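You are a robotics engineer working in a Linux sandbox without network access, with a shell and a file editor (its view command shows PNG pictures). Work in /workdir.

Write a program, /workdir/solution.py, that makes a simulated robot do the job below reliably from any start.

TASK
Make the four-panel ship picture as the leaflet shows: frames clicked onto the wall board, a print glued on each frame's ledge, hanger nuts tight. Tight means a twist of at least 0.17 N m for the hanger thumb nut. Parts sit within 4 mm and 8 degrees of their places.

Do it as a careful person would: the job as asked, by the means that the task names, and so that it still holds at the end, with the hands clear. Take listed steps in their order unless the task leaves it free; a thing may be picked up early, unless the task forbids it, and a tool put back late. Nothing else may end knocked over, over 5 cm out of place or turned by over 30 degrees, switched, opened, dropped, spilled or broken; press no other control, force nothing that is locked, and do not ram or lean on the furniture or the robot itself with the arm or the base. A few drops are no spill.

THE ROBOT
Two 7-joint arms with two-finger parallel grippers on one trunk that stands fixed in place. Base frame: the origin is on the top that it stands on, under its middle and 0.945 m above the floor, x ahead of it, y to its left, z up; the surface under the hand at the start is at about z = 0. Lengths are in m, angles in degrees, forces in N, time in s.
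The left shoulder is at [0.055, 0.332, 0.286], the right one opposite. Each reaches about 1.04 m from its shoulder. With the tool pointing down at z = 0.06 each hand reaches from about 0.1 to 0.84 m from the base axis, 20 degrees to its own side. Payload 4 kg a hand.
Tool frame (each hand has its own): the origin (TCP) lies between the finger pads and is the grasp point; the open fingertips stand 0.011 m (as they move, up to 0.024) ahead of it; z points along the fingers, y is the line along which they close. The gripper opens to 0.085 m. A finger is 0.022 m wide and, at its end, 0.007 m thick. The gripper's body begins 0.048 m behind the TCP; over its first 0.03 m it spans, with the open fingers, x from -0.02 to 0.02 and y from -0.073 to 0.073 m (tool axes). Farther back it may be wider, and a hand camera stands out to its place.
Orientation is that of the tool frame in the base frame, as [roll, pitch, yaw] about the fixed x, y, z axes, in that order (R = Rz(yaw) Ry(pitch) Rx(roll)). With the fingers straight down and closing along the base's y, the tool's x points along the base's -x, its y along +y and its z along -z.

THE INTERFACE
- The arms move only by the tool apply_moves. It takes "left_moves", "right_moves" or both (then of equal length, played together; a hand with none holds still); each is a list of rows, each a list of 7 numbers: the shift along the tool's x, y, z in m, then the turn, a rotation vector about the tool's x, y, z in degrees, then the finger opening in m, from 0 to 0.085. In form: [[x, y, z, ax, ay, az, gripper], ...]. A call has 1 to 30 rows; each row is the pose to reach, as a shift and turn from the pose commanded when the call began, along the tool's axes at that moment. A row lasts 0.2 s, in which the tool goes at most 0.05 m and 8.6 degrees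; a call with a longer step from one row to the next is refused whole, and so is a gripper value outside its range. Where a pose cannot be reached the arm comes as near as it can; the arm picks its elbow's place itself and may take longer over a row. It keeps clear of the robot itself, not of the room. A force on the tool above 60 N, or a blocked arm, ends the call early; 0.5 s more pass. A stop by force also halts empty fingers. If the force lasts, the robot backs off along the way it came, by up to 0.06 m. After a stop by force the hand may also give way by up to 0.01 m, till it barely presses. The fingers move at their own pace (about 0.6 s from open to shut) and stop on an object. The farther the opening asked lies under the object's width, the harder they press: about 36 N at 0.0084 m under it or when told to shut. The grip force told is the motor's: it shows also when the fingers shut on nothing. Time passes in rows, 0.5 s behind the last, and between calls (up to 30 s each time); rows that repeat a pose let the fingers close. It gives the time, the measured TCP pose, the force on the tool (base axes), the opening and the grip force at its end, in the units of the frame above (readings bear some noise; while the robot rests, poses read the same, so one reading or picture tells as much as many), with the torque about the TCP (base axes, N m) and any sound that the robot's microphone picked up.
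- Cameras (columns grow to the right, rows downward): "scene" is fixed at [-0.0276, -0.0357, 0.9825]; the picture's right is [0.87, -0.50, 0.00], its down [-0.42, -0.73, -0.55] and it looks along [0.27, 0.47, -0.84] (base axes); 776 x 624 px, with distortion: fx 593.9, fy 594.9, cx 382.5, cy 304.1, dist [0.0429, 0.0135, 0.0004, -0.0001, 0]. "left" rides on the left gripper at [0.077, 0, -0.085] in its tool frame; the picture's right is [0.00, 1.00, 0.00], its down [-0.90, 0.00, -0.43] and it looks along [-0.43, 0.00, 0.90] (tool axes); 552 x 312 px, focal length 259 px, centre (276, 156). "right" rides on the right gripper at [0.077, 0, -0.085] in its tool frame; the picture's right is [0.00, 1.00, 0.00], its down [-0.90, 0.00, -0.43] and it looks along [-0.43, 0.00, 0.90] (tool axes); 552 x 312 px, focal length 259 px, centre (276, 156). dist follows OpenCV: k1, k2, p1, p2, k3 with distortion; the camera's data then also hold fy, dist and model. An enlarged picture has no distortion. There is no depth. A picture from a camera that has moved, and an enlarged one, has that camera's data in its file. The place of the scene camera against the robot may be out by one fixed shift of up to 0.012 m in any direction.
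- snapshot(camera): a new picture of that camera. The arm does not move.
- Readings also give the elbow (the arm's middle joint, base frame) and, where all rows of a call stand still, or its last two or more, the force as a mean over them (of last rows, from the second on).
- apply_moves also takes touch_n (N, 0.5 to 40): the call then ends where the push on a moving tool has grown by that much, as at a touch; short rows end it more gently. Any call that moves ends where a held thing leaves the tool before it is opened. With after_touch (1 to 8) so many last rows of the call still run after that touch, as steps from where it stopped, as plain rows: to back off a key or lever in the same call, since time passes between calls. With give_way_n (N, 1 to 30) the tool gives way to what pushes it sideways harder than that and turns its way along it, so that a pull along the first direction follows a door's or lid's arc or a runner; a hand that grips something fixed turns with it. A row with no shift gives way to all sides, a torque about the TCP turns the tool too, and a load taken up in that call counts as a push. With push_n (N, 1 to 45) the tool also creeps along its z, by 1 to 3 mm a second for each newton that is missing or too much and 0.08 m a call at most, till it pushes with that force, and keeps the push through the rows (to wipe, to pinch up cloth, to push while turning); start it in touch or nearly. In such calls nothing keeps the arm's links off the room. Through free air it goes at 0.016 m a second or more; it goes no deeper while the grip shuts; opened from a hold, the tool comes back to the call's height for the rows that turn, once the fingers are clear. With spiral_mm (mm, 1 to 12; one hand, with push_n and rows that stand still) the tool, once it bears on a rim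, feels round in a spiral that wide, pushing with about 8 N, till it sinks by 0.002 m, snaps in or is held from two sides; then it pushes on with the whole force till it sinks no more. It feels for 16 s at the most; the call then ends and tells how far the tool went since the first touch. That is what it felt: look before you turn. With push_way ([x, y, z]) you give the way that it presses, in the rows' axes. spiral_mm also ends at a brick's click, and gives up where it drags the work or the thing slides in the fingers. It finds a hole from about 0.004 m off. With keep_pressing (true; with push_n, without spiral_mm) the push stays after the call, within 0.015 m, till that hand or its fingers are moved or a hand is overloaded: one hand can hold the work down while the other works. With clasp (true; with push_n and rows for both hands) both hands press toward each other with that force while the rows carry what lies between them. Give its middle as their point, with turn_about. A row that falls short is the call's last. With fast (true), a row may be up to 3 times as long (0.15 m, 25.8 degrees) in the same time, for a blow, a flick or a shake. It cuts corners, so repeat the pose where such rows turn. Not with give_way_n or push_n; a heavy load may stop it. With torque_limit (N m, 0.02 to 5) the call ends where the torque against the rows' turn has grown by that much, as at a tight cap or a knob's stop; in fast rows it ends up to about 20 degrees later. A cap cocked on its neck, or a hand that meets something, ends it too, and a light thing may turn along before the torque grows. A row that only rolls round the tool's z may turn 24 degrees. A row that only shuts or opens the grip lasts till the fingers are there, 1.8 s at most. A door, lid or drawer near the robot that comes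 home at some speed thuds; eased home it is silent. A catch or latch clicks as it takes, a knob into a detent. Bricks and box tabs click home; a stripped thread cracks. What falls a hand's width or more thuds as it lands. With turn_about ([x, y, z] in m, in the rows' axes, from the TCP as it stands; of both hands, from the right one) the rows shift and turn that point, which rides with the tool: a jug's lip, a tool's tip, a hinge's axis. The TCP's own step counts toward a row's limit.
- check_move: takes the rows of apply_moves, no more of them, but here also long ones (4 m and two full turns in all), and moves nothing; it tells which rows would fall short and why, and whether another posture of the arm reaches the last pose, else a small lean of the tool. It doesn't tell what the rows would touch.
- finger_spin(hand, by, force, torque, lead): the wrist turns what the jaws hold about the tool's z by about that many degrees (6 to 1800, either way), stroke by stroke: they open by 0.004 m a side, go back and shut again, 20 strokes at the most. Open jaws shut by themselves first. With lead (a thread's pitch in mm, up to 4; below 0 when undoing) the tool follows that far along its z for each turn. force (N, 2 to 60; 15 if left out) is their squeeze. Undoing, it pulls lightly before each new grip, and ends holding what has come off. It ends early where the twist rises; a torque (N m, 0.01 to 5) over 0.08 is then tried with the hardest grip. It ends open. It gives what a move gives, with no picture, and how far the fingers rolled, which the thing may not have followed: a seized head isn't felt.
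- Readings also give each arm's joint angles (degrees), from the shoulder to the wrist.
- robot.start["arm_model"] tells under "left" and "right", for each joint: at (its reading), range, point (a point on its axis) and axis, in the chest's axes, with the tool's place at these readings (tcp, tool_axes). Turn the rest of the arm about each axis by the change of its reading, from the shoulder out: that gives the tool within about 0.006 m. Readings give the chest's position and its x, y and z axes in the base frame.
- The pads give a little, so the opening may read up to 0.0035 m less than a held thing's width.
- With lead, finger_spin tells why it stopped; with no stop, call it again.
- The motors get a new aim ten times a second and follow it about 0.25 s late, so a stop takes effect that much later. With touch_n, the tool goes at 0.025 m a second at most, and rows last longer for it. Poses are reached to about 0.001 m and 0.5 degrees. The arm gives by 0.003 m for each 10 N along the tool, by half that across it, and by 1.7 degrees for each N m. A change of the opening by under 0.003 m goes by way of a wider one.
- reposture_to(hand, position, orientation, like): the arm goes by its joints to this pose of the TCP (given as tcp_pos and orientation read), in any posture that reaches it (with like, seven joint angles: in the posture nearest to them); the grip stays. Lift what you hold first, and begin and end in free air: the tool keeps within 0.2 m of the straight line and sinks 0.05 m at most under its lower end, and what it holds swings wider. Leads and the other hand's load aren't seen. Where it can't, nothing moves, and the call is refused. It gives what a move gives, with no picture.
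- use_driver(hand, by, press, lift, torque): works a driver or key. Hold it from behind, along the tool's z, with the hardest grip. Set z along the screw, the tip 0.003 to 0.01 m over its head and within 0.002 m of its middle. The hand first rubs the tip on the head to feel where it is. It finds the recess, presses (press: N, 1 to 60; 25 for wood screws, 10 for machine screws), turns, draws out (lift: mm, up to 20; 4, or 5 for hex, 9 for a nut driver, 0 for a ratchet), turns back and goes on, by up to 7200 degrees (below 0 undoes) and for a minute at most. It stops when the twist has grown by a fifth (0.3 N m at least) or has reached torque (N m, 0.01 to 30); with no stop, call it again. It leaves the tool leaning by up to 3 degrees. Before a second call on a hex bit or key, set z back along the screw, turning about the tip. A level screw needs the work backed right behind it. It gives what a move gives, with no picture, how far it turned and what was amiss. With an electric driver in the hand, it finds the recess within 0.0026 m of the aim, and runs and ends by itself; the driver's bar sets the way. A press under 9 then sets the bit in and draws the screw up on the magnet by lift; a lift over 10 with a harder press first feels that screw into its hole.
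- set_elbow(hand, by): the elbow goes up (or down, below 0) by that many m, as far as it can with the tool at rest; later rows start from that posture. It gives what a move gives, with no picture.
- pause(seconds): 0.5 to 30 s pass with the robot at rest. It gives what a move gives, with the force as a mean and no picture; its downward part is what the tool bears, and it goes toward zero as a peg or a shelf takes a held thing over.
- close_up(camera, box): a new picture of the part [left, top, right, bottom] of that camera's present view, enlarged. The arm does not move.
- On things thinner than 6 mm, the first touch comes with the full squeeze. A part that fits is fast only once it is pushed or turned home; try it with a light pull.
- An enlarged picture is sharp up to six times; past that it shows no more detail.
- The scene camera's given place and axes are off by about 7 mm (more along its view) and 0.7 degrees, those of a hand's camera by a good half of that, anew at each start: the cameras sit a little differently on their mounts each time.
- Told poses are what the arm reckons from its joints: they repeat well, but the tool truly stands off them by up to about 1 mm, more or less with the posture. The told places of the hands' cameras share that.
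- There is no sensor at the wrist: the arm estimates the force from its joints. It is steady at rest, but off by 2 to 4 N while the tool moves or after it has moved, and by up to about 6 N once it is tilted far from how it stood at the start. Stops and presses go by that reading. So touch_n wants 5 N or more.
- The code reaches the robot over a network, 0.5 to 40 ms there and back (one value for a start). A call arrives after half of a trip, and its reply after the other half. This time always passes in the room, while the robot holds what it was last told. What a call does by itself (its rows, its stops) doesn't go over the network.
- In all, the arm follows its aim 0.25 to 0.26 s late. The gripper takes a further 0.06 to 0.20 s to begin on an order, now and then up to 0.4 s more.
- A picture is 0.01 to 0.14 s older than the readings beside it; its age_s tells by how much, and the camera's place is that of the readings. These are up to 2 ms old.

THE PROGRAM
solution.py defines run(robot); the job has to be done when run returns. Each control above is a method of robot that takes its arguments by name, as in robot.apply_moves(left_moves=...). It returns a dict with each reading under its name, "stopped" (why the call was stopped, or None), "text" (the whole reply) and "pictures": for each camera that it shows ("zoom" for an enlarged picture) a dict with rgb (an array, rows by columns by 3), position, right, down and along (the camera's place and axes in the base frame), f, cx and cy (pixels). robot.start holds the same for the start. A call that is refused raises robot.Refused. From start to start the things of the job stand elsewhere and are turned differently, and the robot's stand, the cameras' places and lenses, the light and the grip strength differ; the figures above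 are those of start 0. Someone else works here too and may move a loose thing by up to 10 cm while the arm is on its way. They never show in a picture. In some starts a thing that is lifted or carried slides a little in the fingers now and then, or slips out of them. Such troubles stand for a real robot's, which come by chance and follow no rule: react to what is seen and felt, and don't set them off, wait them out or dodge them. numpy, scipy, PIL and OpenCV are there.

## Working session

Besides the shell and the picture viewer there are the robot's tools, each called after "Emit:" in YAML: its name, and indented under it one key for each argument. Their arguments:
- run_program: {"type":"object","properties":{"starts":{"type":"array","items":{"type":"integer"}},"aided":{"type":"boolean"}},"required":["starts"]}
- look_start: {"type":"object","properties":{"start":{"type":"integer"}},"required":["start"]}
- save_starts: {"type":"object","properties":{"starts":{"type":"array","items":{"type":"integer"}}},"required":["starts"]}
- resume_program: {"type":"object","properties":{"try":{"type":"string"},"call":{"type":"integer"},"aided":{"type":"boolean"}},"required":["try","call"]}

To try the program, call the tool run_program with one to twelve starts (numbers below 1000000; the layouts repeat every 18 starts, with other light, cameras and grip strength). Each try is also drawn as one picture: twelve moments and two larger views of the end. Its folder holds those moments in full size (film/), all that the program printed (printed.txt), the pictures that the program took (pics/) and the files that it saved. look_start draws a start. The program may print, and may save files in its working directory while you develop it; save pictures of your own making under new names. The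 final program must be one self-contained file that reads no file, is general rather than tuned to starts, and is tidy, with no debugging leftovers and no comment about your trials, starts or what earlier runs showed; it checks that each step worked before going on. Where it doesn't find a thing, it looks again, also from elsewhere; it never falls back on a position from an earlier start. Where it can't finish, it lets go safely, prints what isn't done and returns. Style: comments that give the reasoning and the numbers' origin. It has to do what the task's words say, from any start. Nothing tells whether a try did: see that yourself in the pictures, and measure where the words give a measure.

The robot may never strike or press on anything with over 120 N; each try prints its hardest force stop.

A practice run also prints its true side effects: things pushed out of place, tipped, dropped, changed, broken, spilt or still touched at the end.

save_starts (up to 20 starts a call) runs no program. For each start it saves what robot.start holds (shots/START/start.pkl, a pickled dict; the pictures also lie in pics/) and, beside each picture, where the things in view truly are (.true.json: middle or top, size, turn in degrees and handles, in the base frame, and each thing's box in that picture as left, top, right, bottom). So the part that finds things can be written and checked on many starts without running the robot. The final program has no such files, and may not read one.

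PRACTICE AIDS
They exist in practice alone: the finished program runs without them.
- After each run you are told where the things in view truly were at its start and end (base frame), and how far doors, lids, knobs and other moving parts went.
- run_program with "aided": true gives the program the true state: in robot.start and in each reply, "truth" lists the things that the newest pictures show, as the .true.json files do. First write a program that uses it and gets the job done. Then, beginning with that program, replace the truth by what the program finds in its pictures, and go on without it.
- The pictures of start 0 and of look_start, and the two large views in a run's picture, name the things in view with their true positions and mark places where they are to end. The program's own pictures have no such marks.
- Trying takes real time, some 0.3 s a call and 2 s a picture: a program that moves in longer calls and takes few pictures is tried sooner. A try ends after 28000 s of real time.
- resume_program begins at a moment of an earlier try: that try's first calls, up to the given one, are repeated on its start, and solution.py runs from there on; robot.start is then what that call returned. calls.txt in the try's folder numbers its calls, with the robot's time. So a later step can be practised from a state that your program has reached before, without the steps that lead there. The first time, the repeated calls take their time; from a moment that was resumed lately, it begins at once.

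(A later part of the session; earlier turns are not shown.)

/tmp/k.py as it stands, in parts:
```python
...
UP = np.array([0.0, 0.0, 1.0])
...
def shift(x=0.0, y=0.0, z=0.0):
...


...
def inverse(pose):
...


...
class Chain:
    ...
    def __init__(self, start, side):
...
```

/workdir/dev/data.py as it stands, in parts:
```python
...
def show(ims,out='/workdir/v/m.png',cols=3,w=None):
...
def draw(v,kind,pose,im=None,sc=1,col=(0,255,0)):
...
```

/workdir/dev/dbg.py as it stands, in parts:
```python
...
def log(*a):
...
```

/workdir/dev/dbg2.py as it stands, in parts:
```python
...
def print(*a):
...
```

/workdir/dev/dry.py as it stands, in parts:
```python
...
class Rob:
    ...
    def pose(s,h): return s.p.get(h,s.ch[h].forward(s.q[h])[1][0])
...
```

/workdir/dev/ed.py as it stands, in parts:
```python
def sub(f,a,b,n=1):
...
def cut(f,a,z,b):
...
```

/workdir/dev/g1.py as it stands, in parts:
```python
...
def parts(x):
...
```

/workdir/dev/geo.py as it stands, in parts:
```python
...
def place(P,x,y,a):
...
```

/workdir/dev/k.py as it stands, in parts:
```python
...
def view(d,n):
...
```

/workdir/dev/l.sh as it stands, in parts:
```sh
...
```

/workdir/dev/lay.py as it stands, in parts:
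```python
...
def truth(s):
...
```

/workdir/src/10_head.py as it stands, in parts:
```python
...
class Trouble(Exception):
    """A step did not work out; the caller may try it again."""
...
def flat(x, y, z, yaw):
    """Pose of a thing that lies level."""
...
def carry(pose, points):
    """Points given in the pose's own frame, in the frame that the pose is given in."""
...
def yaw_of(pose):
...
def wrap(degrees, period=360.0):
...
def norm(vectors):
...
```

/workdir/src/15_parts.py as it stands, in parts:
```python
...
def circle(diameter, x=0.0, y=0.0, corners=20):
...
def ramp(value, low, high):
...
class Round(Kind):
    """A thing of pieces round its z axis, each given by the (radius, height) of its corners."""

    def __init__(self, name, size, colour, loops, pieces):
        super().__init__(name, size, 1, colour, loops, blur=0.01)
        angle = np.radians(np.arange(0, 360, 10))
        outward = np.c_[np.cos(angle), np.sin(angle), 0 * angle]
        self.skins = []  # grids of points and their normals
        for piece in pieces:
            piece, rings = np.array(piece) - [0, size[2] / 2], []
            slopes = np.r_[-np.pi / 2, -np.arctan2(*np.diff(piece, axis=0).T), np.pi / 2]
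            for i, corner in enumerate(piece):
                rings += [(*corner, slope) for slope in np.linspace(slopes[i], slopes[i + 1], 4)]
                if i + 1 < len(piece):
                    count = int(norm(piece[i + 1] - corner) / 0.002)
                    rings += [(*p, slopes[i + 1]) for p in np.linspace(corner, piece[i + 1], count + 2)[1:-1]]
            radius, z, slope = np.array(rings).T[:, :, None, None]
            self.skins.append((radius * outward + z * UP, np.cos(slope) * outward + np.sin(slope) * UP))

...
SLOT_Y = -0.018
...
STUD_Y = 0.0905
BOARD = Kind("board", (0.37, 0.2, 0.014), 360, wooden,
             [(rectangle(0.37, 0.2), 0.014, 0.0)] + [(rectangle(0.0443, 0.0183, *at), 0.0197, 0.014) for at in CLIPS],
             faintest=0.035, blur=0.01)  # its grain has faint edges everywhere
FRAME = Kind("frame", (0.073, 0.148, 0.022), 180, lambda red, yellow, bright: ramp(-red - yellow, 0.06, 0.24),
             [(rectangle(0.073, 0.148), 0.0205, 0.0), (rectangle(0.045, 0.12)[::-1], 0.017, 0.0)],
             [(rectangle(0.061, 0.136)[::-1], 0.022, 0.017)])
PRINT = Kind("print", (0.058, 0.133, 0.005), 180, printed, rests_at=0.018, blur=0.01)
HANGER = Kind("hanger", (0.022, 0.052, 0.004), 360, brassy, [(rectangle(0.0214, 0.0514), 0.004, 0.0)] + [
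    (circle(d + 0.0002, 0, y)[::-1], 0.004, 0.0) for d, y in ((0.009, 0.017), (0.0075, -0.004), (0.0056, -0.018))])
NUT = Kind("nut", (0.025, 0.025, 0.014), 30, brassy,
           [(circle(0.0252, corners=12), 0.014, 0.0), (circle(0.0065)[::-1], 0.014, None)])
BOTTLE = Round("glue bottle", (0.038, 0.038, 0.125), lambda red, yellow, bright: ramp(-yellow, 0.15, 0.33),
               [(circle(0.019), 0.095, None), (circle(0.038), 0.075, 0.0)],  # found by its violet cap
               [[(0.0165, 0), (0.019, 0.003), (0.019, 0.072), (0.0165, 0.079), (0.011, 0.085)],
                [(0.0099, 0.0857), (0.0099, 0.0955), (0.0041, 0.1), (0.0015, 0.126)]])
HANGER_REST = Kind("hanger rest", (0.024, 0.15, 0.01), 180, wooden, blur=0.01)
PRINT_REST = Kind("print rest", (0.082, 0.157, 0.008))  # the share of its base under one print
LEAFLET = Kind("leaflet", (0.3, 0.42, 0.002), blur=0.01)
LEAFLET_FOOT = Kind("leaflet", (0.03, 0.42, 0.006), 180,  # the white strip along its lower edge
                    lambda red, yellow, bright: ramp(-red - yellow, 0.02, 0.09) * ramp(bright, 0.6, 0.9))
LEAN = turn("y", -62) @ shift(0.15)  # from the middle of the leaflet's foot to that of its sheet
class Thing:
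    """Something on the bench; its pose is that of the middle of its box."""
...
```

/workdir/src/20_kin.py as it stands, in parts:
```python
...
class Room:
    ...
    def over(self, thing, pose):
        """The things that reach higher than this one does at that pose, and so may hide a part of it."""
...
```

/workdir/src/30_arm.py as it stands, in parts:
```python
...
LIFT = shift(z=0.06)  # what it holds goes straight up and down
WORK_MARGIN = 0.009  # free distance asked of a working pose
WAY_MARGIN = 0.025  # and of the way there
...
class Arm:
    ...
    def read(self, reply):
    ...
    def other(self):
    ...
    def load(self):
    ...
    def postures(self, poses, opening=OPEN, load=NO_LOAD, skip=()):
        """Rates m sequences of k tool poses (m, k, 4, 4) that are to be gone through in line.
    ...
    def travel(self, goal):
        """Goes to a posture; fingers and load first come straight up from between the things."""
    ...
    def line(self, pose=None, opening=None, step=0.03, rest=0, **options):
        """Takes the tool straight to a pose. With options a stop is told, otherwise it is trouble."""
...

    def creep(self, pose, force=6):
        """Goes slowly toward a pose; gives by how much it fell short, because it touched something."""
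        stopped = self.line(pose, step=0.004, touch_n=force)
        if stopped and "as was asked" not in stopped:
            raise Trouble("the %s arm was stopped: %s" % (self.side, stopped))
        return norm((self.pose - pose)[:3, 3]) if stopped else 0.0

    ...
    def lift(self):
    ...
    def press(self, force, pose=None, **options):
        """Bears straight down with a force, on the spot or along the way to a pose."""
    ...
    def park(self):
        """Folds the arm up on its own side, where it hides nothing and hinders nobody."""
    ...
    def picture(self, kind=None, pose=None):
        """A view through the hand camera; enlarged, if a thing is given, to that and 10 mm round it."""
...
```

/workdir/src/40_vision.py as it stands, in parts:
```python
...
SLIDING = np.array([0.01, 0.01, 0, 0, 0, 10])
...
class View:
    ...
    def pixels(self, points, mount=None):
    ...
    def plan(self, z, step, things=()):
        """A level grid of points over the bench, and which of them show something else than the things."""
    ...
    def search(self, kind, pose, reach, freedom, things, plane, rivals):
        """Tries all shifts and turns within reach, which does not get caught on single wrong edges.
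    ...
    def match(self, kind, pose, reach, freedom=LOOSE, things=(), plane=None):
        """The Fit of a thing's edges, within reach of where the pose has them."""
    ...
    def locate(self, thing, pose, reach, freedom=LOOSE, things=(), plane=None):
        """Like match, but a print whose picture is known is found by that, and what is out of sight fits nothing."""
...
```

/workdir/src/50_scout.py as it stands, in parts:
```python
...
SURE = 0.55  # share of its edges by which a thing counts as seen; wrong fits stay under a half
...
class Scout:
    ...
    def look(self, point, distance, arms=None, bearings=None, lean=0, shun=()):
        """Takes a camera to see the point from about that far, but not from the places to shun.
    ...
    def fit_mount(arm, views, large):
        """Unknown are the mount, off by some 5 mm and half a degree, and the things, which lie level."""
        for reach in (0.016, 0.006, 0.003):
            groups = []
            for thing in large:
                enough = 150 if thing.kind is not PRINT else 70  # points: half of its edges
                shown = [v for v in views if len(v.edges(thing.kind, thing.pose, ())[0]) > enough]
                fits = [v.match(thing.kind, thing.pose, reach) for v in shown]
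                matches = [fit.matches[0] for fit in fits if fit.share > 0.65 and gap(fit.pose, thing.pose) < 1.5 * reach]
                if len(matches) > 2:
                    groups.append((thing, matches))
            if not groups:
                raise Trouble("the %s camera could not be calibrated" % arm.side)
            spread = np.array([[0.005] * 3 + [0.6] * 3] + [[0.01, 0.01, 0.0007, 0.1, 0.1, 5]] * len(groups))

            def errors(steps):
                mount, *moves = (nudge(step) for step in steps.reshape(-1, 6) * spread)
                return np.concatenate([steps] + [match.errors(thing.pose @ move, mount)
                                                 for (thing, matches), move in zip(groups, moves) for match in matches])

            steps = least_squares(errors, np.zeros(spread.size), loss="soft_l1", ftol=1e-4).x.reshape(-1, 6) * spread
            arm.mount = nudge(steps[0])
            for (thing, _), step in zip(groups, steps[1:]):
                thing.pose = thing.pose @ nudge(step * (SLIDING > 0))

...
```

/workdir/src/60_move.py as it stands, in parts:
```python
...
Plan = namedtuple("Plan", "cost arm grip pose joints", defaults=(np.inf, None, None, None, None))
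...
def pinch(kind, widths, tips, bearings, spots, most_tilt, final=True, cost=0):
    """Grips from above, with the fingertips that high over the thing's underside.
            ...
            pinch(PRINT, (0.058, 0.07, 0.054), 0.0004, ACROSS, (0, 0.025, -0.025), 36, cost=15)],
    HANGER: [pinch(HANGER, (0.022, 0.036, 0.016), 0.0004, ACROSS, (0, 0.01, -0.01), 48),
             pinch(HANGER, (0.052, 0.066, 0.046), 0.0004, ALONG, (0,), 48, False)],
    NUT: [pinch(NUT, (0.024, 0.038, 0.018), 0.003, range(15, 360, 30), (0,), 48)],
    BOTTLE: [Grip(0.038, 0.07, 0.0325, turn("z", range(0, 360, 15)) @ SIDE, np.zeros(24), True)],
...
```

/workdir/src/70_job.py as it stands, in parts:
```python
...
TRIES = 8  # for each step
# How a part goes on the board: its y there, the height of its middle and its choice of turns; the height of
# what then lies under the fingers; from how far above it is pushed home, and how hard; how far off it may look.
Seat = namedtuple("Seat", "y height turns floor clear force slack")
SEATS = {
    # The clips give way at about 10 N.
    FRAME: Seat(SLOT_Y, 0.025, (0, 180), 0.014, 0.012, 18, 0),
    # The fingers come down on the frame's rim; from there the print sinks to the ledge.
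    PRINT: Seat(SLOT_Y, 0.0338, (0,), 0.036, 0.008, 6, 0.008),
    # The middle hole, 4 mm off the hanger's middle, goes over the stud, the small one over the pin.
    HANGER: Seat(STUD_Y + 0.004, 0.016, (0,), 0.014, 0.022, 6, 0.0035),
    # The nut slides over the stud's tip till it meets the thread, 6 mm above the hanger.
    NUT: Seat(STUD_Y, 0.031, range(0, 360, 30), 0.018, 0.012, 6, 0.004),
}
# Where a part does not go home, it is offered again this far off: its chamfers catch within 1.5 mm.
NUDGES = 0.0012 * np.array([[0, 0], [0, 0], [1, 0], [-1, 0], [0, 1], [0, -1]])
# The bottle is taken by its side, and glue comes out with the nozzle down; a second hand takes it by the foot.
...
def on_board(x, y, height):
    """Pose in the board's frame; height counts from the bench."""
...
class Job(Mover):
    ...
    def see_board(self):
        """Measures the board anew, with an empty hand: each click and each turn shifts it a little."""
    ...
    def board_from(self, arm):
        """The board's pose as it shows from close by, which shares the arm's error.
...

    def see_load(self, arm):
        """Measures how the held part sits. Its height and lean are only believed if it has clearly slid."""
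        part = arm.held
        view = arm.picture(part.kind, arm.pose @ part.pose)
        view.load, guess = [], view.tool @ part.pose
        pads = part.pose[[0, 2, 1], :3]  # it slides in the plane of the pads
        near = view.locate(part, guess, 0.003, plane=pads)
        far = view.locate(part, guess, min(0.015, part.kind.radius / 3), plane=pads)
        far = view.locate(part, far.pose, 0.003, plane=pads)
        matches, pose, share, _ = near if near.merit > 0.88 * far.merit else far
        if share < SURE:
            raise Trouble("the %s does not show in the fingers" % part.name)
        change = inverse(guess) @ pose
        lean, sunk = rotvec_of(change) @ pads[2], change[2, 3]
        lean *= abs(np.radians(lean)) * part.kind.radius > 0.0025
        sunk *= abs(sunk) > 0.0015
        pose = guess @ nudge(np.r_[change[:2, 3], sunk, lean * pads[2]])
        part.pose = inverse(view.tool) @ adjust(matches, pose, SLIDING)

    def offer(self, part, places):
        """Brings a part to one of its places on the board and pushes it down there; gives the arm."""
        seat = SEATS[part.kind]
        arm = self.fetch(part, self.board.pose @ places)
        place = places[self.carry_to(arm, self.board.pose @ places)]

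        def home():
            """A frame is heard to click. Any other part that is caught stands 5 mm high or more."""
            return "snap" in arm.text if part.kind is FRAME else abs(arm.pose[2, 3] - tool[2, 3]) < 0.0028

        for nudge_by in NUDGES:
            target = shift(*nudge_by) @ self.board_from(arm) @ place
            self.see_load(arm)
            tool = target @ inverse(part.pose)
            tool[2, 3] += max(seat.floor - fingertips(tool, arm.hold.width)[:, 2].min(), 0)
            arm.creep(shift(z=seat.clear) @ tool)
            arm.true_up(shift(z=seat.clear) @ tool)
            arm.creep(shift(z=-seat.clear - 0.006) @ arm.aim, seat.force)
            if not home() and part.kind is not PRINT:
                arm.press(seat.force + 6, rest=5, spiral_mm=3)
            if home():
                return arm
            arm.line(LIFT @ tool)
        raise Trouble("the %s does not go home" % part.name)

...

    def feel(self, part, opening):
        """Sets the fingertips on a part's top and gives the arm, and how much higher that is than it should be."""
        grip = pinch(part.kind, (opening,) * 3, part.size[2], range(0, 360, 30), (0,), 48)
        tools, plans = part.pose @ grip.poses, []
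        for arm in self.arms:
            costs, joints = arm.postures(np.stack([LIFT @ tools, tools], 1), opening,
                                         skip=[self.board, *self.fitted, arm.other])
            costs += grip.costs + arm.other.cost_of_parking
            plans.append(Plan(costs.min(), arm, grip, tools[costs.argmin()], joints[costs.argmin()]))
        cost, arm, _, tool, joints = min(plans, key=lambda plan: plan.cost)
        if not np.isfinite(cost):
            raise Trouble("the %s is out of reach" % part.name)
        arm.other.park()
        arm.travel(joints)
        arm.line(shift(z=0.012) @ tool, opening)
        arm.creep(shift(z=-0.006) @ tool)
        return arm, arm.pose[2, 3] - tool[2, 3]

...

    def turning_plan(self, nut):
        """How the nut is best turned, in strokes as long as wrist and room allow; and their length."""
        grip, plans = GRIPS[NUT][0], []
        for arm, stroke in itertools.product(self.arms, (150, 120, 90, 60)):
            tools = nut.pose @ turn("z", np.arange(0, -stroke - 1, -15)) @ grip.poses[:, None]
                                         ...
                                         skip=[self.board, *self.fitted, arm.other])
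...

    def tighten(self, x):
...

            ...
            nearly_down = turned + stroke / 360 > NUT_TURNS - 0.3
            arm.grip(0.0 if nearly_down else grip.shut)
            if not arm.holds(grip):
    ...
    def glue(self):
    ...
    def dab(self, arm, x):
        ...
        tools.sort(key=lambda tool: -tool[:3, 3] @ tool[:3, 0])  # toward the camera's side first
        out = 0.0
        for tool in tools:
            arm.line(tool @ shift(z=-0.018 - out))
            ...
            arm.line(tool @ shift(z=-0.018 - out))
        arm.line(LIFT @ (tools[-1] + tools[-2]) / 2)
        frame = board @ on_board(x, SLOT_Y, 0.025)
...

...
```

View /workdir/v/m.png

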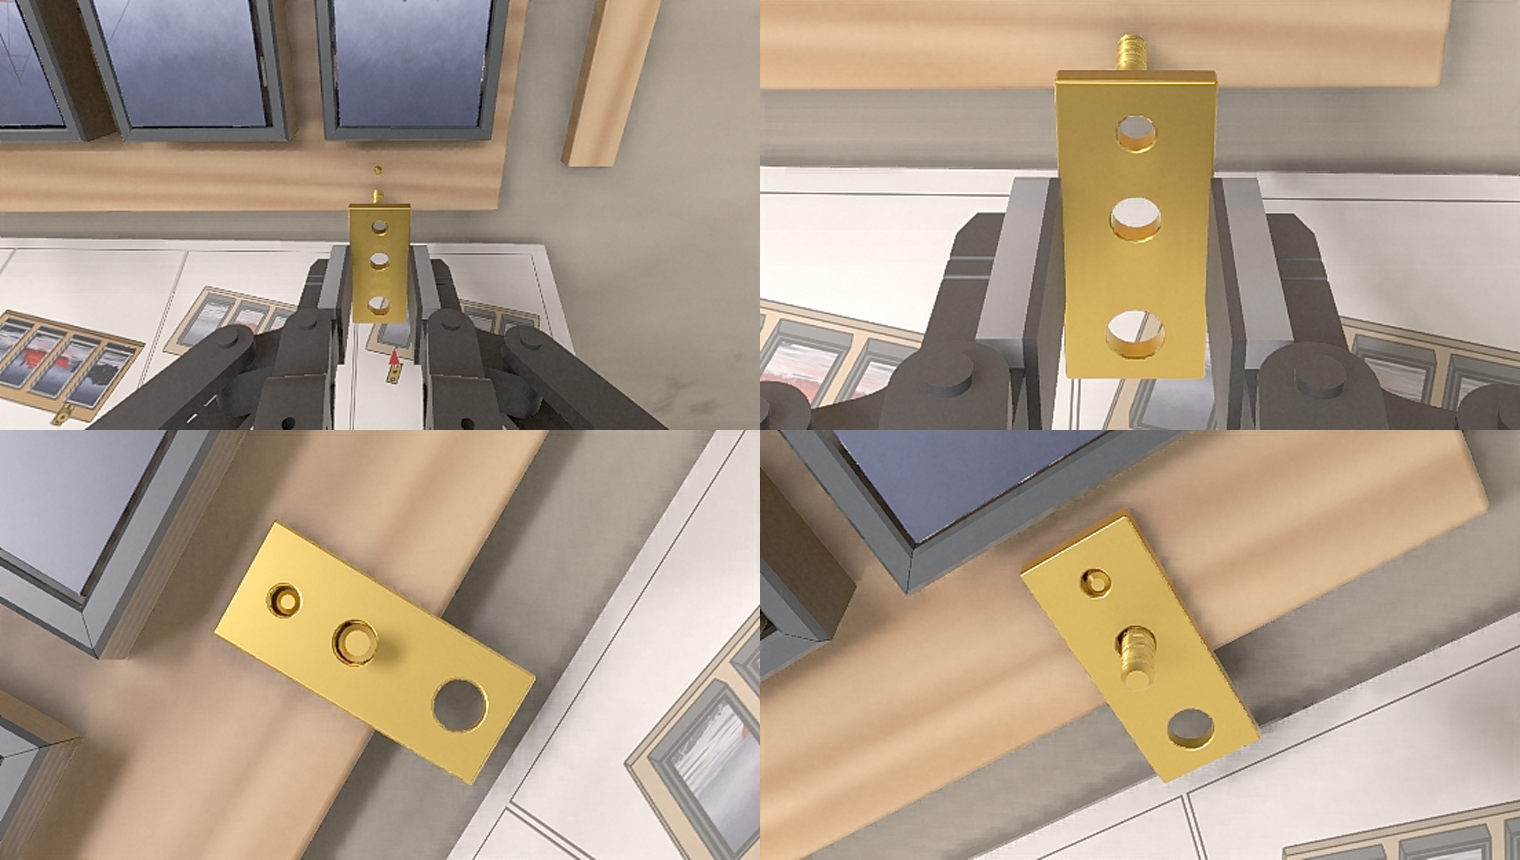

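```bash
cd /workdir; cp -r src src_bak_037; cat dev/ed.py; cat > /tmp/e1.py <<'EOF'
exec(open('/workdir/dev/ed.py').read())
sub('15','''    """A thing of pieces round its z axis, each given by the (radius, height) of its corners."""''',
'''    """A thing of upright round pieces, each given by its y and the (radius, height) of its corners."""''')
sub('15','''    def __init__(self, name, size, colour, loops, pieces):
        super().__init__(name, size, 1, colour, loops, blur=0.01)''','''    def __init__(self, name, size, pieces, colour=None, loops=()):
        super().__init__(name, size, 1, colour, loops, blur=0.01)''')
sub('15','for piece in pieces:','for y, piece in pieces:')
sub('15','self.skins.append((radius * outward + z * UP, np.cos','self.skins.append((radius * outward + z * UP + [0, y, 0], np.cos')
cut('15','BOTTLE = Round(','HANGER_REST = ','''BOTTLE = Round("glue bottle", (0.038, 0.038, 0.125),
               [(0, [(0.0165, 0), (0.019, 0.003), (0.019, 0.072), (0.0165, 0.079), (0.011, 0.085)]),
                (0, [(0.0099, 0.0857), (0.0099, 0.0955), (0.0041, 0.1), (0.0015, 0.126)])],
               lambda red, yellow, bright: ramp(-yellow, 0.15, 0.33),  # it is found by its violet cap
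               [(circle(0.019), 0.095, None), (circle(0.038), 0.075, 0.0)])
STUD = Round("stud", (0.006, 0.032, 0.016),  # with the pin beside it
             [(0, [(0.003, 0), (0.003, 0.0148), (0.0018, 0.016)]),
              (-0.014, [(0.002, 0), (0.002, 0.003), (0.0012, 0.0038)])])
''')
EOF
python3 /tmp/e1.py; cat > dev/t_stud.py <<'EOF'
import sys; A=sys.argv[1:]; sys.argv=['','035']
exec(open('/workdir/dev/k.py').read().split("if __name__")[0])
for a in A:
    r,n=a.split(':'); v=view(glob.glob('/workdir/runs/%s*'%r)[0],int(n))
    f=v.match(HANGER,v.k['pose'],0.003,SLIDING); P=f.pose@shift(0,-.004,.006); P[2,3]=.022
    g=v.match(STUD,P,0.002,SLIDING,[Thing(HANGER,f.pose)]); print(a,f.share,g.share,(inverse(P)@g.pose)[:3,3]*1e3)
    c=v.pixels(P[:3,3]).astype(int); v.rgb=255*(v.rgb/255)**.8; im=draw(v,STUD,g.pose,sc=4); c*=4
    ims.append(im[max(c[1]-250,0):c[1]+250,max(c[0]-250,0):c[0]+250])
show(ims,cols=3)
EOF
OMP_NUM_THREADS=1 python3 dev/t_stud.py 037_start113:429 037_start113:431; for s in 133 137 130; do grep -a -A150 "^STEP 15" runs/037_start$s/log.txt | grep -a "close_up\|STEP\|~see_load" | cut -c1-16 | head -24| tr '\n' ' '; echo; done
```

```text
def sub(f,a,b,n=1):
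    import glob
    f=glob.glob('/workdir/src/%s*.py'%f)[0] if f.isdigit() else f
    s=open(f).read(); assert a in s,(f,a); open(f,'w').write(s.replace(a,b,n))
def cut(f,a,z,b):
    "replace from a up to (not including) z"
    import glob
    f=glob.glob('/workdir/src/%s*.py'%f)[0] if f.isdigit() else f
    s=open(f).read(); i=s.index(a); j=s.index(z,i+len(a)) if z else len(s); open(f,'w').write(s[:i]+b+s[j:])
037_start113:429 0.7767387580090708 0.7698970167437902 [ 0.776  -0.0681  0.    ]
037_start113:431 0.6420958769625785 0.7806927360206842 [-1.535  -1.3194 -0.    ]
STEP 15 put on h   #408 close_up    #410 close_up    #412 close_up    #416 close_up    #418 close_up    #430 close_up    #432 close_up    #439 close_up      ~see_load ha     ~see_load ha     ~see_load ha   #445 close_up  STEP 16 put on h   #447 close_up    #451 close_up    #453 close_up    #460 close_up      ~see_load ha     ~see_load ha     ~see_load ha   #466 close_up  STEP 17 put on n   #468 close_up  
STEP 15 put on h   #389 close_up    #391 close_up    #393 close_up    #395 close_up    #399 close_up    #401 close_up    #408 close_up      ~see_load ha     ~see_load ha     ~see_load ha   #414 close_up  STEP 16 put on h   #416 close_up    #420 close_up    #422 close_up    #429 close_up      ~see_load ha     ~see_load ha     ~see_load ha   #437 close_up  STEP 17 put on n   #439 close_up    #443 close_up  
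STEP 15 put on h   #368 close_up    #370 close_up    #372 close_up    #374 close_up    #378 close_up    #380 close_up    #387 close_up      ~see_load ha     ~see_load ha     ~see_load ha   #396 close_up  STEP 16 put on h   #398 close_up    #403 close_up    #405 close_up    #412 close_up      ~see_load ha     ~see_load ha     ~see_load ha   #419 close_up    #422 close_up  
```

View /workdir/v/m.png

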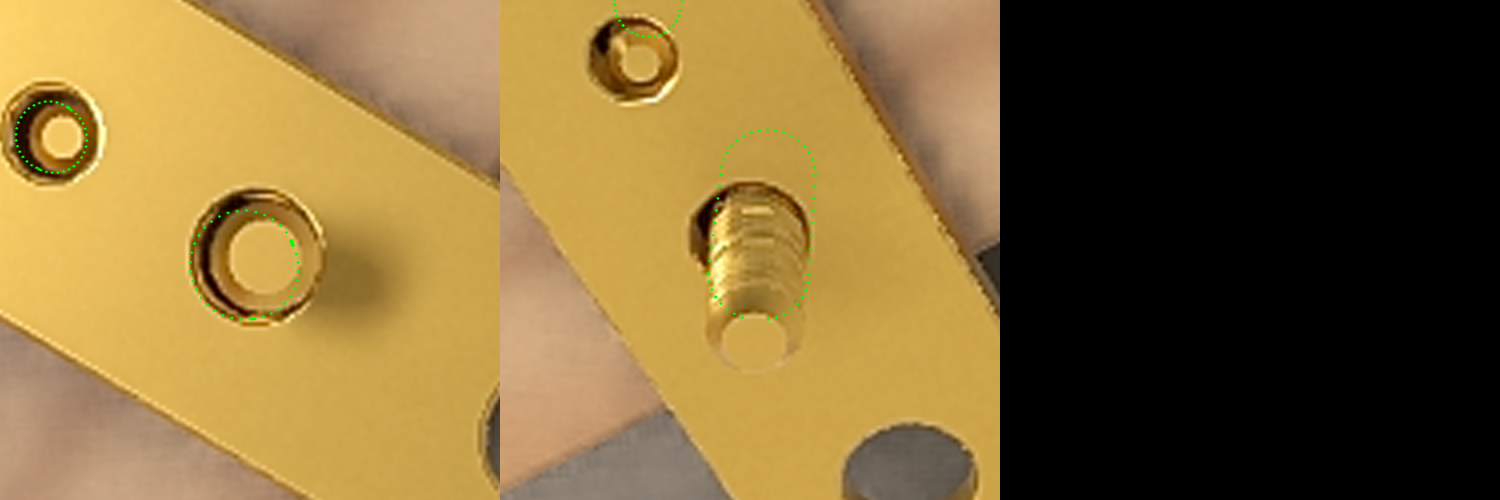

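```bash
cd /workdir; cat > /tmp/e2.py <<'EOF'
exec(open('/workdir/dev/ed.py').read())
sub('30','''    def creep(self, pose, force=6):
        """Goes slowly toward a pose; gives by how much it fell short, because it touched something."""
        stopped = self.line(pose, step=0.004, touch_n=force)''','''    def creep(self, pose, force=6, step=0.004):
        """Goes slowly toward a pose; gives by how much it fell short, because it touched something."""
        stopped = self.line(pose, step=step, touch_n=force)''')
sub('30','''WORK_MARGIN =''','''GENTLE = 0.0015  # a row's length where a touch is meant: the stop comes 0.25 s late, and each mm adds 3 N
WORK_MARGIN =''')
sub('50','[[0.005] * 3 + [0.6] * 3]','[[0.005] * 3 + [0.28] * 3]')
sub('60','(0.022, 0.036, 0.016)','(0.022, 0.036, 0.0)')
sub('60','(0.024, 0.038, 0.018)','(0.024, 0.038, 0.0)')
sub('70','arm.grip(0.0 if nearly_down else grip.shut)','arm.grip(grip.shut if nearly_down else grip.width - 0.006)')
cut('70','# How a part goes on the board','# Where a part does not go home','''# How a part goes on the board: its y there, the height of its middle and its choice of turns; the height of
# what then lies under the fingers; how far the hand steps aside to see the place; from how far above the part
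# is pushed home, and how hard; how far off it may look.
Seat = namedtuple("Seat", "y height turns floor aside clear force slack")
SEATS = {
    # The clips give way at about 10 N.
    FRAME: Seat(SLOT_Y, 0.025, (0, 180), 0.014, 0, 0.012, 18, 0),
    # The fingers come down on the frame's rim; from there the print sinks to the ledge.
    PRINT: Seat(SLOT_Y, 0.0338, (0,), 0.036, 0.08, 0.008, 6, 0.008),
    # The middle hole, 4 mm off the hanger's middle, goes over the stud, the small one over the pin.
    HANGER: Seat(STUD_Y + 0.004, 0.016, (0,), 0.014, 0.036, 0.022, 6, 0.0035),
    # The nut slides over the stud's tip till it meets the thread, 6 mm above the hanger.
    NUT: Seat(STUD_Y, 0.031, range(0, 360, 30), 0.018, 0.05, 0.012, 6, 0.004),
}
''')
sub('70','''    def see_load(self, arm):''','''    def board_by_mark(self, arm, x):
        """The board's pose going by the very thing that the load is to go on, at x along it.

        That has its own play, and camera and arm err alike for it and the load. The hand steps aside to see it.
        """
        kind, hover = arm.held.kind, arm.aim
        if kind is FRAME:
            return self.board_from(arm)
        stud = Thing(STUD, self.board.pose @ on_board(x, STUD_Y, BOARD.size[2] + STUD.size[2] / 2))
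        mark = stud if kind is HANGER else self.parts[HANGER if kind is NUT else FRAME, x]
        inward = np.copysign(1, carry(inverse(hover), self.board.pose[:3, 3])[1])
        arm.line(hover @ shift(y=inward * SEATS[kind].aside))
        view = arm.picture(mark.kind, mark.pose)
        arm.line(hover)
        _, pose, share, _ = view.locate(mark, mark.pose, 0.005, SLIDING, self.room.over(mark, mark.pose))
        return pose @ inverse(mark.pose) @ self.board.pose if share > SURE else self.board_from(arm)

    def see_load(self, arm):''')
sub('70','''            """A frame is heard to click. Any other part that is caught stands 5 mm high or more."""
            return "snap" in arm.text if part.kind is FRAME else abs(arm.pose[2, 3] - tool[2, 3]) < 0.0028''',
'''            """A frame is heard to click. Any other part that is caught stands 4 mm high or more."""
            return "snap" in arm.text if part.kind is FRAME else arm.pose[2, 3] - tool[2, 3] < 0.0028''')
sub('70','self.board_from(arm) @ place\n','self.board_by_mark(arm, place[0, 3]) @ place\n')
sub('70','arm.creep(shift(z=-seat.clear - 0.006) @ arm.aim, seat.force)','arm.creep(shift(z=-seat.clear - 0.006) @ arm.aim, seat.force, GENTLE)')
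sub('70','arm.press(seat.force + 6, rest=5','arm.press(seat.force + 2, rest=5')
cut('70','    def feel(self','    def turning_plan','''    def feel(self, part, opening, y=0.0):
        """Sets the fingertips on a part's top, at y along it. Gives the arm, and by how much the top is too high."""
        grip = pinch(part.kind, (opening,) * 3, part.size[2], range(0, 360, 30), (y,), 48)
        tools, plans = part.pose @ grip.poses, []
        for arm in self.arms:
            costs, joints = arm.postures(np.stack([LIFT @ tools, tools], 1), opening,
                                         skip=[self.board, *self.fitted, arm.other])
            costs += grip.costs + arm.other.cost_of_parking
            plans.append(Plan(costs.min(), arm, grip, tools[costs.argmin()], joints[costs.argmin()]))
        cost, arm, _, tool, joints = min(plans, key=lambda plan: plan.cost)
        if not np.isfinite(cost):
            raise Trouble("the %s is out of reach" % part.name)
        arm.other.park()
        arm.travel(joints)
        arm.line(shift(z=0.012) @ tool, opening)
        arm.creep(shift(z=-0.006) @ tool, 6, GENTLE)
        return arm, arm.pose[2, 3] - tool[2, 3]

    def press_print(self, x):
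        """Presses both ends of a print onto its glue. Where it is caught on the rim, it lies 4 mm higher."""
        part = self.parts[PRINT, x]
        for y in (-0.038, 0.038):
            arm, high = self.feel(part, 0.036, y)
            if high > 0.002:
                arm.lift()
                self.ease_in(part, self.parts[FRAME, x])
                raise Trouble("the %s lay %.1f mm high" % (part.name, 1000 * high))
            arm.press(10, rest=5)
            arm.lift()

    def ease_in(self, part, frame):
        """Draws a print to the middle of its frame under a light push, then to and fro till it drops in.

        It has 1.5 mm of room all round, and the arm swallows about 2 mm of each stroke.
        """
        self.see_board()
        seat = part.pose
        arm, _ = self.scout.look(seat[:3, 3], 0.2)
        view = arm.picture(FRAME, frame.pose)
        lies = view.locate(part, seat, 0.005).pose
        middle = view.locate(frame, frame.pose, 0.003, SLIDING, [Thing(PRINT, lies @ shift(z=0.002))]).pose
        error = flat(*middle[:2, 3], 0, yaw_of(seat) + wrap(yaw_of(middle) - yaw_of(seat), 180)) @ inverse(
            flat(*lies[:2, 3], 0, yaw_of(lies)))
        arm, _ = self.feel(part, 0.036)
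        centred = error @ arm.aim
        for along in (seat[:3, 0], seat[:3, 1]):
            for stroke in (0.004, -0.004, 0):
                arm.press(5, shift(0, 0, arm.aim[2, 3] - centred[2, 3]) @ shift(*stroke * along) @ centred)
        arm.lift()

''')
cut('70','        out = 0.0\n','        arm.line(LIFT @ (tools[-1]','''        out, clear = 0.0, 0.02
        for tool in tools:
            arm.line(tool @ shift(z=-clear - out))
            if not arm.creep(tool @ shift(z=0.009 - out), 5, GENTLE):  # no farther: the board lies 17 mm lower
                raise Trouble("the nozzle missed the ledge")
            out, clear = max((inverse(arm.pose) @ tool)[2, 3], -0.007), 0.012
            arm.line(tool @ shift(z=-clear - out))
''')
EOF
python3 /tmp/e2.py; dev/l.sh 037_start128 289 420 230 | head -70
```

```text
  #289 l t=570 3r[-0.1,0.4,-60.0,0,0,0,36.0]  p=[300.9,637.9,116.6] f=[1.3,-0.6,-0.8] w=35.9 gf=0.1 
STEP 9 lay the bow print call 289 t 570
    ~see_board board n=782 share=0.78/0.48 d=[-0.1,-0.3,0.0] r=[0,0,-0.1] | vs truth [-0.8,0.8,-8.0] yaw -0.0 tilt 0/0
    ~pick bow print at [0.254,0.189,0.02] left cost 16 tilt 12 final True
  #292 l t=574 1r[0,0,0,0,0,0,70.0]  p=[294.9,549.2,264.6] f=[1.5,0.4,0.7] w=69.9 gf=0.2 
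  #295 l t=584 1r[0.1,-0.4,0,0,0,0,70.0]  p=[271.5,188.4,110.5] f=[2.0,2.7,0.9] w=69.9 gf=0.0 
    ~reach_for print n=122 share=0.89/0.61 d=[0.1,-1.2,-1.6] r=[-0.4,0,-0.2] | vs truth [-0.9,0.7,-1.8] yaw 0.1 tilt 0/0
  #297 l t=585 2r[-0.4,-0.2,50.1,0,0,0,70.0]  p=[261.1,189.1,60.8] f=[3.1,-1.9,3.3] w=69.9 gf=0.0 
    ~reach_for print n=122 share=0.88/0.57 d=[0.1,-0.5,-0.7] r=[-0.6,0.2,-0.2] | vs truth [-0.5,0.6,-0.5] yaw 0.2 tilt 0/0
  #299 l t=587 8r[-0.1,0,30.0,0,0,0,70.0] T6 p=[254.5,188.5,32.1] f=[1.7,-0.2,0.8] w=69.9 gf=0.1 
  #300 l t=588 1r[0,0,0,0,0,0,54.0]  p=[254.4,188.5,32.2] f=[1.6,0.3,0.0] w=58.1 gf=16.7 
  #301 l t=589 3r[-12.5,0,-58.7,0,0,0,54.0]  p=[254.9,189.3,93.0] f=[-0.7,0.8,-1.7] w=58.1 gf=16.5 
  #302 l t=593 repost dq=0  p=[384.4,262.9,264.9] f=[2.2,-0.5,-1.4] w=54.0 gf=0.1 ['heard: thud','stopped (left hand): the held thing left the tool
PRINT lay the bow print: the left arm was stopped: stopped (left hand): the held thing left the tool
  #303 l t=594 4r[0,0,0,0,0,0,54.0]  p=[384.3,262.8,264.9] f=[1.7,-0.7,-1.3] w=54.0 gf=0.0 
  #304 r t=596 4r[0,0,0,0,0,0,70.0]  p=[154.7,-589.3,368.6] f=[-0.8,-0.4,-1.3] w=70.3 gf=0.1 
    ~see_board board n=636 share=0.81/0.51 d=[-0.7,0.3,0.0] r=[0,0,0.1] | vs truth [-0.5,1.5,-8.0] yaw 0.1 tilt 0/0
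    ~seek bow print [0.39,0.263,0.002]
   REFUSED reposture_to it found no way there; nothing moved
PRINT lay the bow print: not enough values to unpack (expected 2,got 1)
Traceback (most recent call last):
  File "solution.py",line 1488,in attempt
    how(*args)
    ~~~^^^^^^^
  File "solution.py",line 1602,in mount
    part = self.choose(kind,self.board.pose @ places[0],name)
  File "solution.py",line 1295,in choose
    self.scout.seek(thing)
    ~~~~~~~~~~~~~~~^^^^^^^
  File "solution.py",line 1927,in _sk
    log('    ~seek',thing.name,np.round(thing.pose[:3,3],3).tolist()); r=_seek(self,thing)
                                                                         ~~~~~^^^^^^^^^^^^
  File "solution.py",line 1229,in seek
    if self.inspect(thing):
       ~~~~~~~~~~~~^^^^^^^
  File "solution.py",line 1190,in inspect
    fits = [self.fit(thing,view,pose,0.01,RESTING) for pose in self.stances(thing,view,[0],level_on)]
            ~~~~~~~~^^^^^^^^^^^^^^^^^^^^^^^^^^^^^^^^^^
  File "solution.py",line 1158,in fit
    fit = view.locate(thing,pose,reach,freedom,self.room.over(thing,pose))
  File "solution.py",line 937,in locate
    marks,pose = self.trace(thing.marks)
                  ~~~~~~~~~~^^^^^^^^^^^^^
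  File "solution.py",line 915,in trace
    for best,second in cv2.BFMatcher().knnMatch(known,looks,2) if best.distance < 0.8 * second.distance]
        ^^^^^^^^^^^^
ValueError: not enough values to unpack (expected 2,got 1)

  #383 l t=777 4r[0,0,0,0,0,0,54.0]  p=[-102.1,239.0,118.6] f=[2.2,-1.3,1.4] w=54.0 gf=0.0 
  #384 r t=778 4r[0,0,0,0,0,0,70.0]  p=[154.6,-589.3,368.6] f=[-1.1,0.9,-0.2] w=70.3 gf=0.1 
    ~see_board board n=746 share=0.82/0.51 d=[0.4,-0.4,0.0] r=[0,0,-0.0] | vs truth [-0.8,1.1,-8.0] yaw 0.0 tilt 0/0
    ~seek bow print [-0.051,0.239,0.02]
```

```bash
cd /workdir; python3 dev/tt.py 037_start128 bow 290 800 | head; ls runs/037_start128/ | grep -v "^k\|state"; ls runs/037_start128/film; python3 - <<'EOF'
import json
for u in json.load(open('/workdir/runs/037_start128/truth.json')): print(u['name'],u['centre'],u['yaw'],u.get('size'))
EOF
```

```text
291 [('W', [254, 189, 21], -90.0, 0)] board [0.32, 0.505] -90.0
306 [('W', [486, 141, 23], -109.0, 161)] board [0.32, 0.505] -90.0
calls.txt
film
film.png
log.txt
pics
printed.txt
solution.py
truth.json
00_0s.png
01_54s.png
02_117s.png
03_197s.png
04_309s.png
05_432s.png
06_668s.png
07_921s.png
08_1142s.png
09_1336s.png
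10_1651s.png
11_1882s.png
wall board [0.32, 0.504, 0.015] -90.0 [0.37, 0.2, 0.03]
rock print [0.418, 0.19, 0.021] -90.0 [0.058, 0.133, 0.005]
bow print [0.254, 0.189, 0.021] -90.0 [0.058, 0.133, 0.005]
stern print [0.419, 0.1, 0.021] -90.0 [0.058, 0.133, 0.005]
wave print [0.255, 0.099, 0.021] -90.0 [0.058, 0.133, 0.005]
brass wall hanger [0.149, 0.482, 0.002] -67.0 [0.022, 0.052, 0.004]
brass wall hanger [0.096, 0.55, 0.002] 156.0 [0.022, 0.052, 0.004]
small box frame [0.279, 0.84, 0.011] -86.0 [0.073, 0.148, 0.022]
small box frame [0.354, 1.006, 0.011] 179.0 [0.073, 0.148, 0.022]
small box frame [0.509, 0.813, 0.011] -116.0 [0.073, 0.148, 0.022]
small box frame [0.499, 0.992, 0.011] 136.0 [0.073, 0.148, 0.022]
hanger thumb nut [0.153, 0.398, 0.007] 135.0 [0.025, 0.025, 0.014]
long walnut moulding [0.365, -0.325, 0.011] 0.0 [0.229, 0.03, 0.022]
hanger rest [0.32, 0.732, 0.005] 0.0 [0.15, 0.024, 0.01]
ship picture leaflet [0.535, 0.499, 0.133] -90.0 [0.42, 0.193, 0.265]
small glue bottle [0.375, 0.277, 0.063] -73.0 [0.038, 0.038, 0.125]
hanger thumb nut [0.141, 0.035, 0.007] -109.0 [0.025, 0.025, 0.014]
print rest [0.336, 0.144, 0.009] -90.0 [0.17, 0.32, 0.018]
long walnut moulding [0.365, -0.139, 0.011] 0.0 [0.229, 0.03, 0.022]
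```

```bash
cd /workdir; python3 -c "
import cv2
a=cv2.imread('runs/037_start128/film/07_921s.png'); print(a.shape); cv2.imwrite('v/m.png',a)"
```

```text
(400, 640, 3)
```

View /workdir/v/m.png

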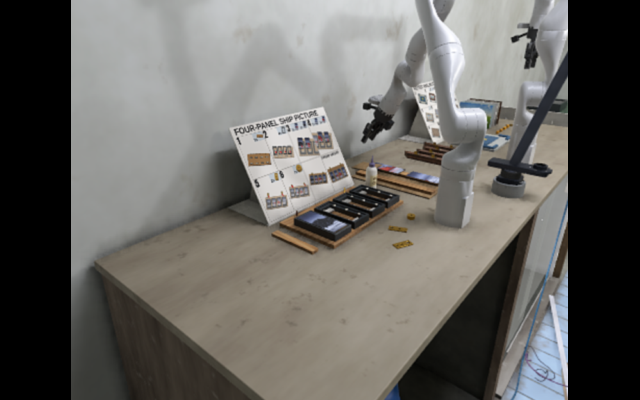

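```bash
cd /workdir; cat > dev/drops.py <<'EOF'
import glob,re,pickle,sys,numpy as np
for d in sorted(glob.glob('/workdir/runs/0[3-9]*')):
    if len(sys.argv)>1 and d.split('/')[-1][:3]<sys.argv[1]: continue
    try: L=open(d+'/log.txt',errors='ignore').read().split('\n')
    except: continue
    what=None; ks=sorted(glob.glob(d+'/k????_v.pkl')); tp=0
    for l in L:
        m=re.match(r'\s+~pick (.*) at',l)
        if m: what=m[1]
        if l.startswith('  #') and 'left the tool' in l and 'spiral' not in l and what:
            n=int(l.split()[0][1:]); p=np.array(eval(re.search(r'p=(\[[^]]*\])',l)[1]))/1e3; key=what.split()[-1] if 'print' not in what else what; got=None
            for f in [f for f in ks if int(f[-10:-6])>n][:6]:
                c=[u for u in pickle.load(open(f,'rb'))['truth'] or [] if u['name'].endswith(key)]
                if c:
                    u=min(c,key=lambda u:np.linalg.norm(u['centre'][:2]-p[:2]))
                    if got is None or np.linalg.norm(u['centre'][:2]-p[:2])<got[0]: got=(round(np.linalg.norm(u['centre'][:2]-p[:2]),3),u['centre'][2],u['tilt'])
            print(d.split('/')[-1],n,what,l.split()[3],'z=%.3f'%p[2],'dist,z,tilt',got and [float(g) for g in got])
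EOF
python3 dev/drops.py
```

```text
031_start36 249 rock print apply_ z=0.098 dist,z,tilt [0.0, 0.021, 0.0]
031_start36 264 rock print repost z=0.154 dist,z,tilt [0.05, 0.02, 37.0]
035_start116 122 frame repost z=0.088 dist,z,tilt [0.014, 0.011, 0.0]
036_start113 98 frame apply_ z=0.071 dist,z,tilt [0.001, 0.026, 0.0]
036_start113 419 hanger repost z=0.180 dist,z,tilt [0.029, 0.002, 0.0]
036_start118 325 stern print apply_ z=0.092 dist,z,tilt [0.006, 0.021, 0.0]
036_start122 138 frame apply_ z=0.071 dist,z,tilt [0.005, 0.03, 6.0]
037_start113 268 rock print apply_ z=0.092 dist,z,tilt [0.022, 0.021, 0.0]
037_start113 343 stern print repost z=0.336 dist,z,tilt [0.044, 0.003, 0.0]
037_start122 55 frame repost z=0.102 dist,z,tilt [0.002, 0.085, 1.0]
037_start128 302 bow print repost z=0.265 dist,z,tilt [0.159, 0.023, 161.0]
037_start129 519 hanger apply_ z=0.085 dist,z,tilt [0.009, 0.017, 38.0]
037_start132 315 bow print apply_ z=0.081 dist,z,tilt [0.0, 0.003, 0.0]
037_start138 134 glue bottle repost z=0.138 dist,z,tilt [0.04, 0.063, 0.0]
037_start138 495 hanger apply_ z=0.046 dist,z,tilt [0.017, 0.026, 45.0]
```

```bash
cd /workdir; cat > /tmp/f.py <<'EOF'
import sys; sys.argv=['','037_start128']
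exec(open('/workdir/dev/k.py').read().split("if __name__")[0])
c=[]
for f in sorted(glob.glob(d+'/k????_v.pkl')):
    n=int(f[-10:-6])
    if n<303: continue
    v=view(d,n); p=np.array([.486,.141,.023]); q=v.pixels(p)
    if 60<q[0]<490 and 40<q[1]<200: c.append((norm(v.eye-p)/v.focal,n))
c.sort(); print(c[:6])
for _,n in c[:4]:
    v=view(d,n); ims.append(cv2.resize(v.rgb,None,fx=1.3,fy=1.3,interpolation=cv2.INTER_CUBIC))
show(ims,cols=2)
EOF
OMP_NUM_THREADS=1 python3 /tmp/f.py
```

```text
[(np.float64(0.0019126976101529164), 656), (np.float64(0.0019151095016557882), 335), (np.float64(0.001915542195516761), 472), (np.float64(0.001939579029227426), 327), (np.float64(0.0019432985473120574), 311), (np.float64(0.0022045328050116415), 362)]
```

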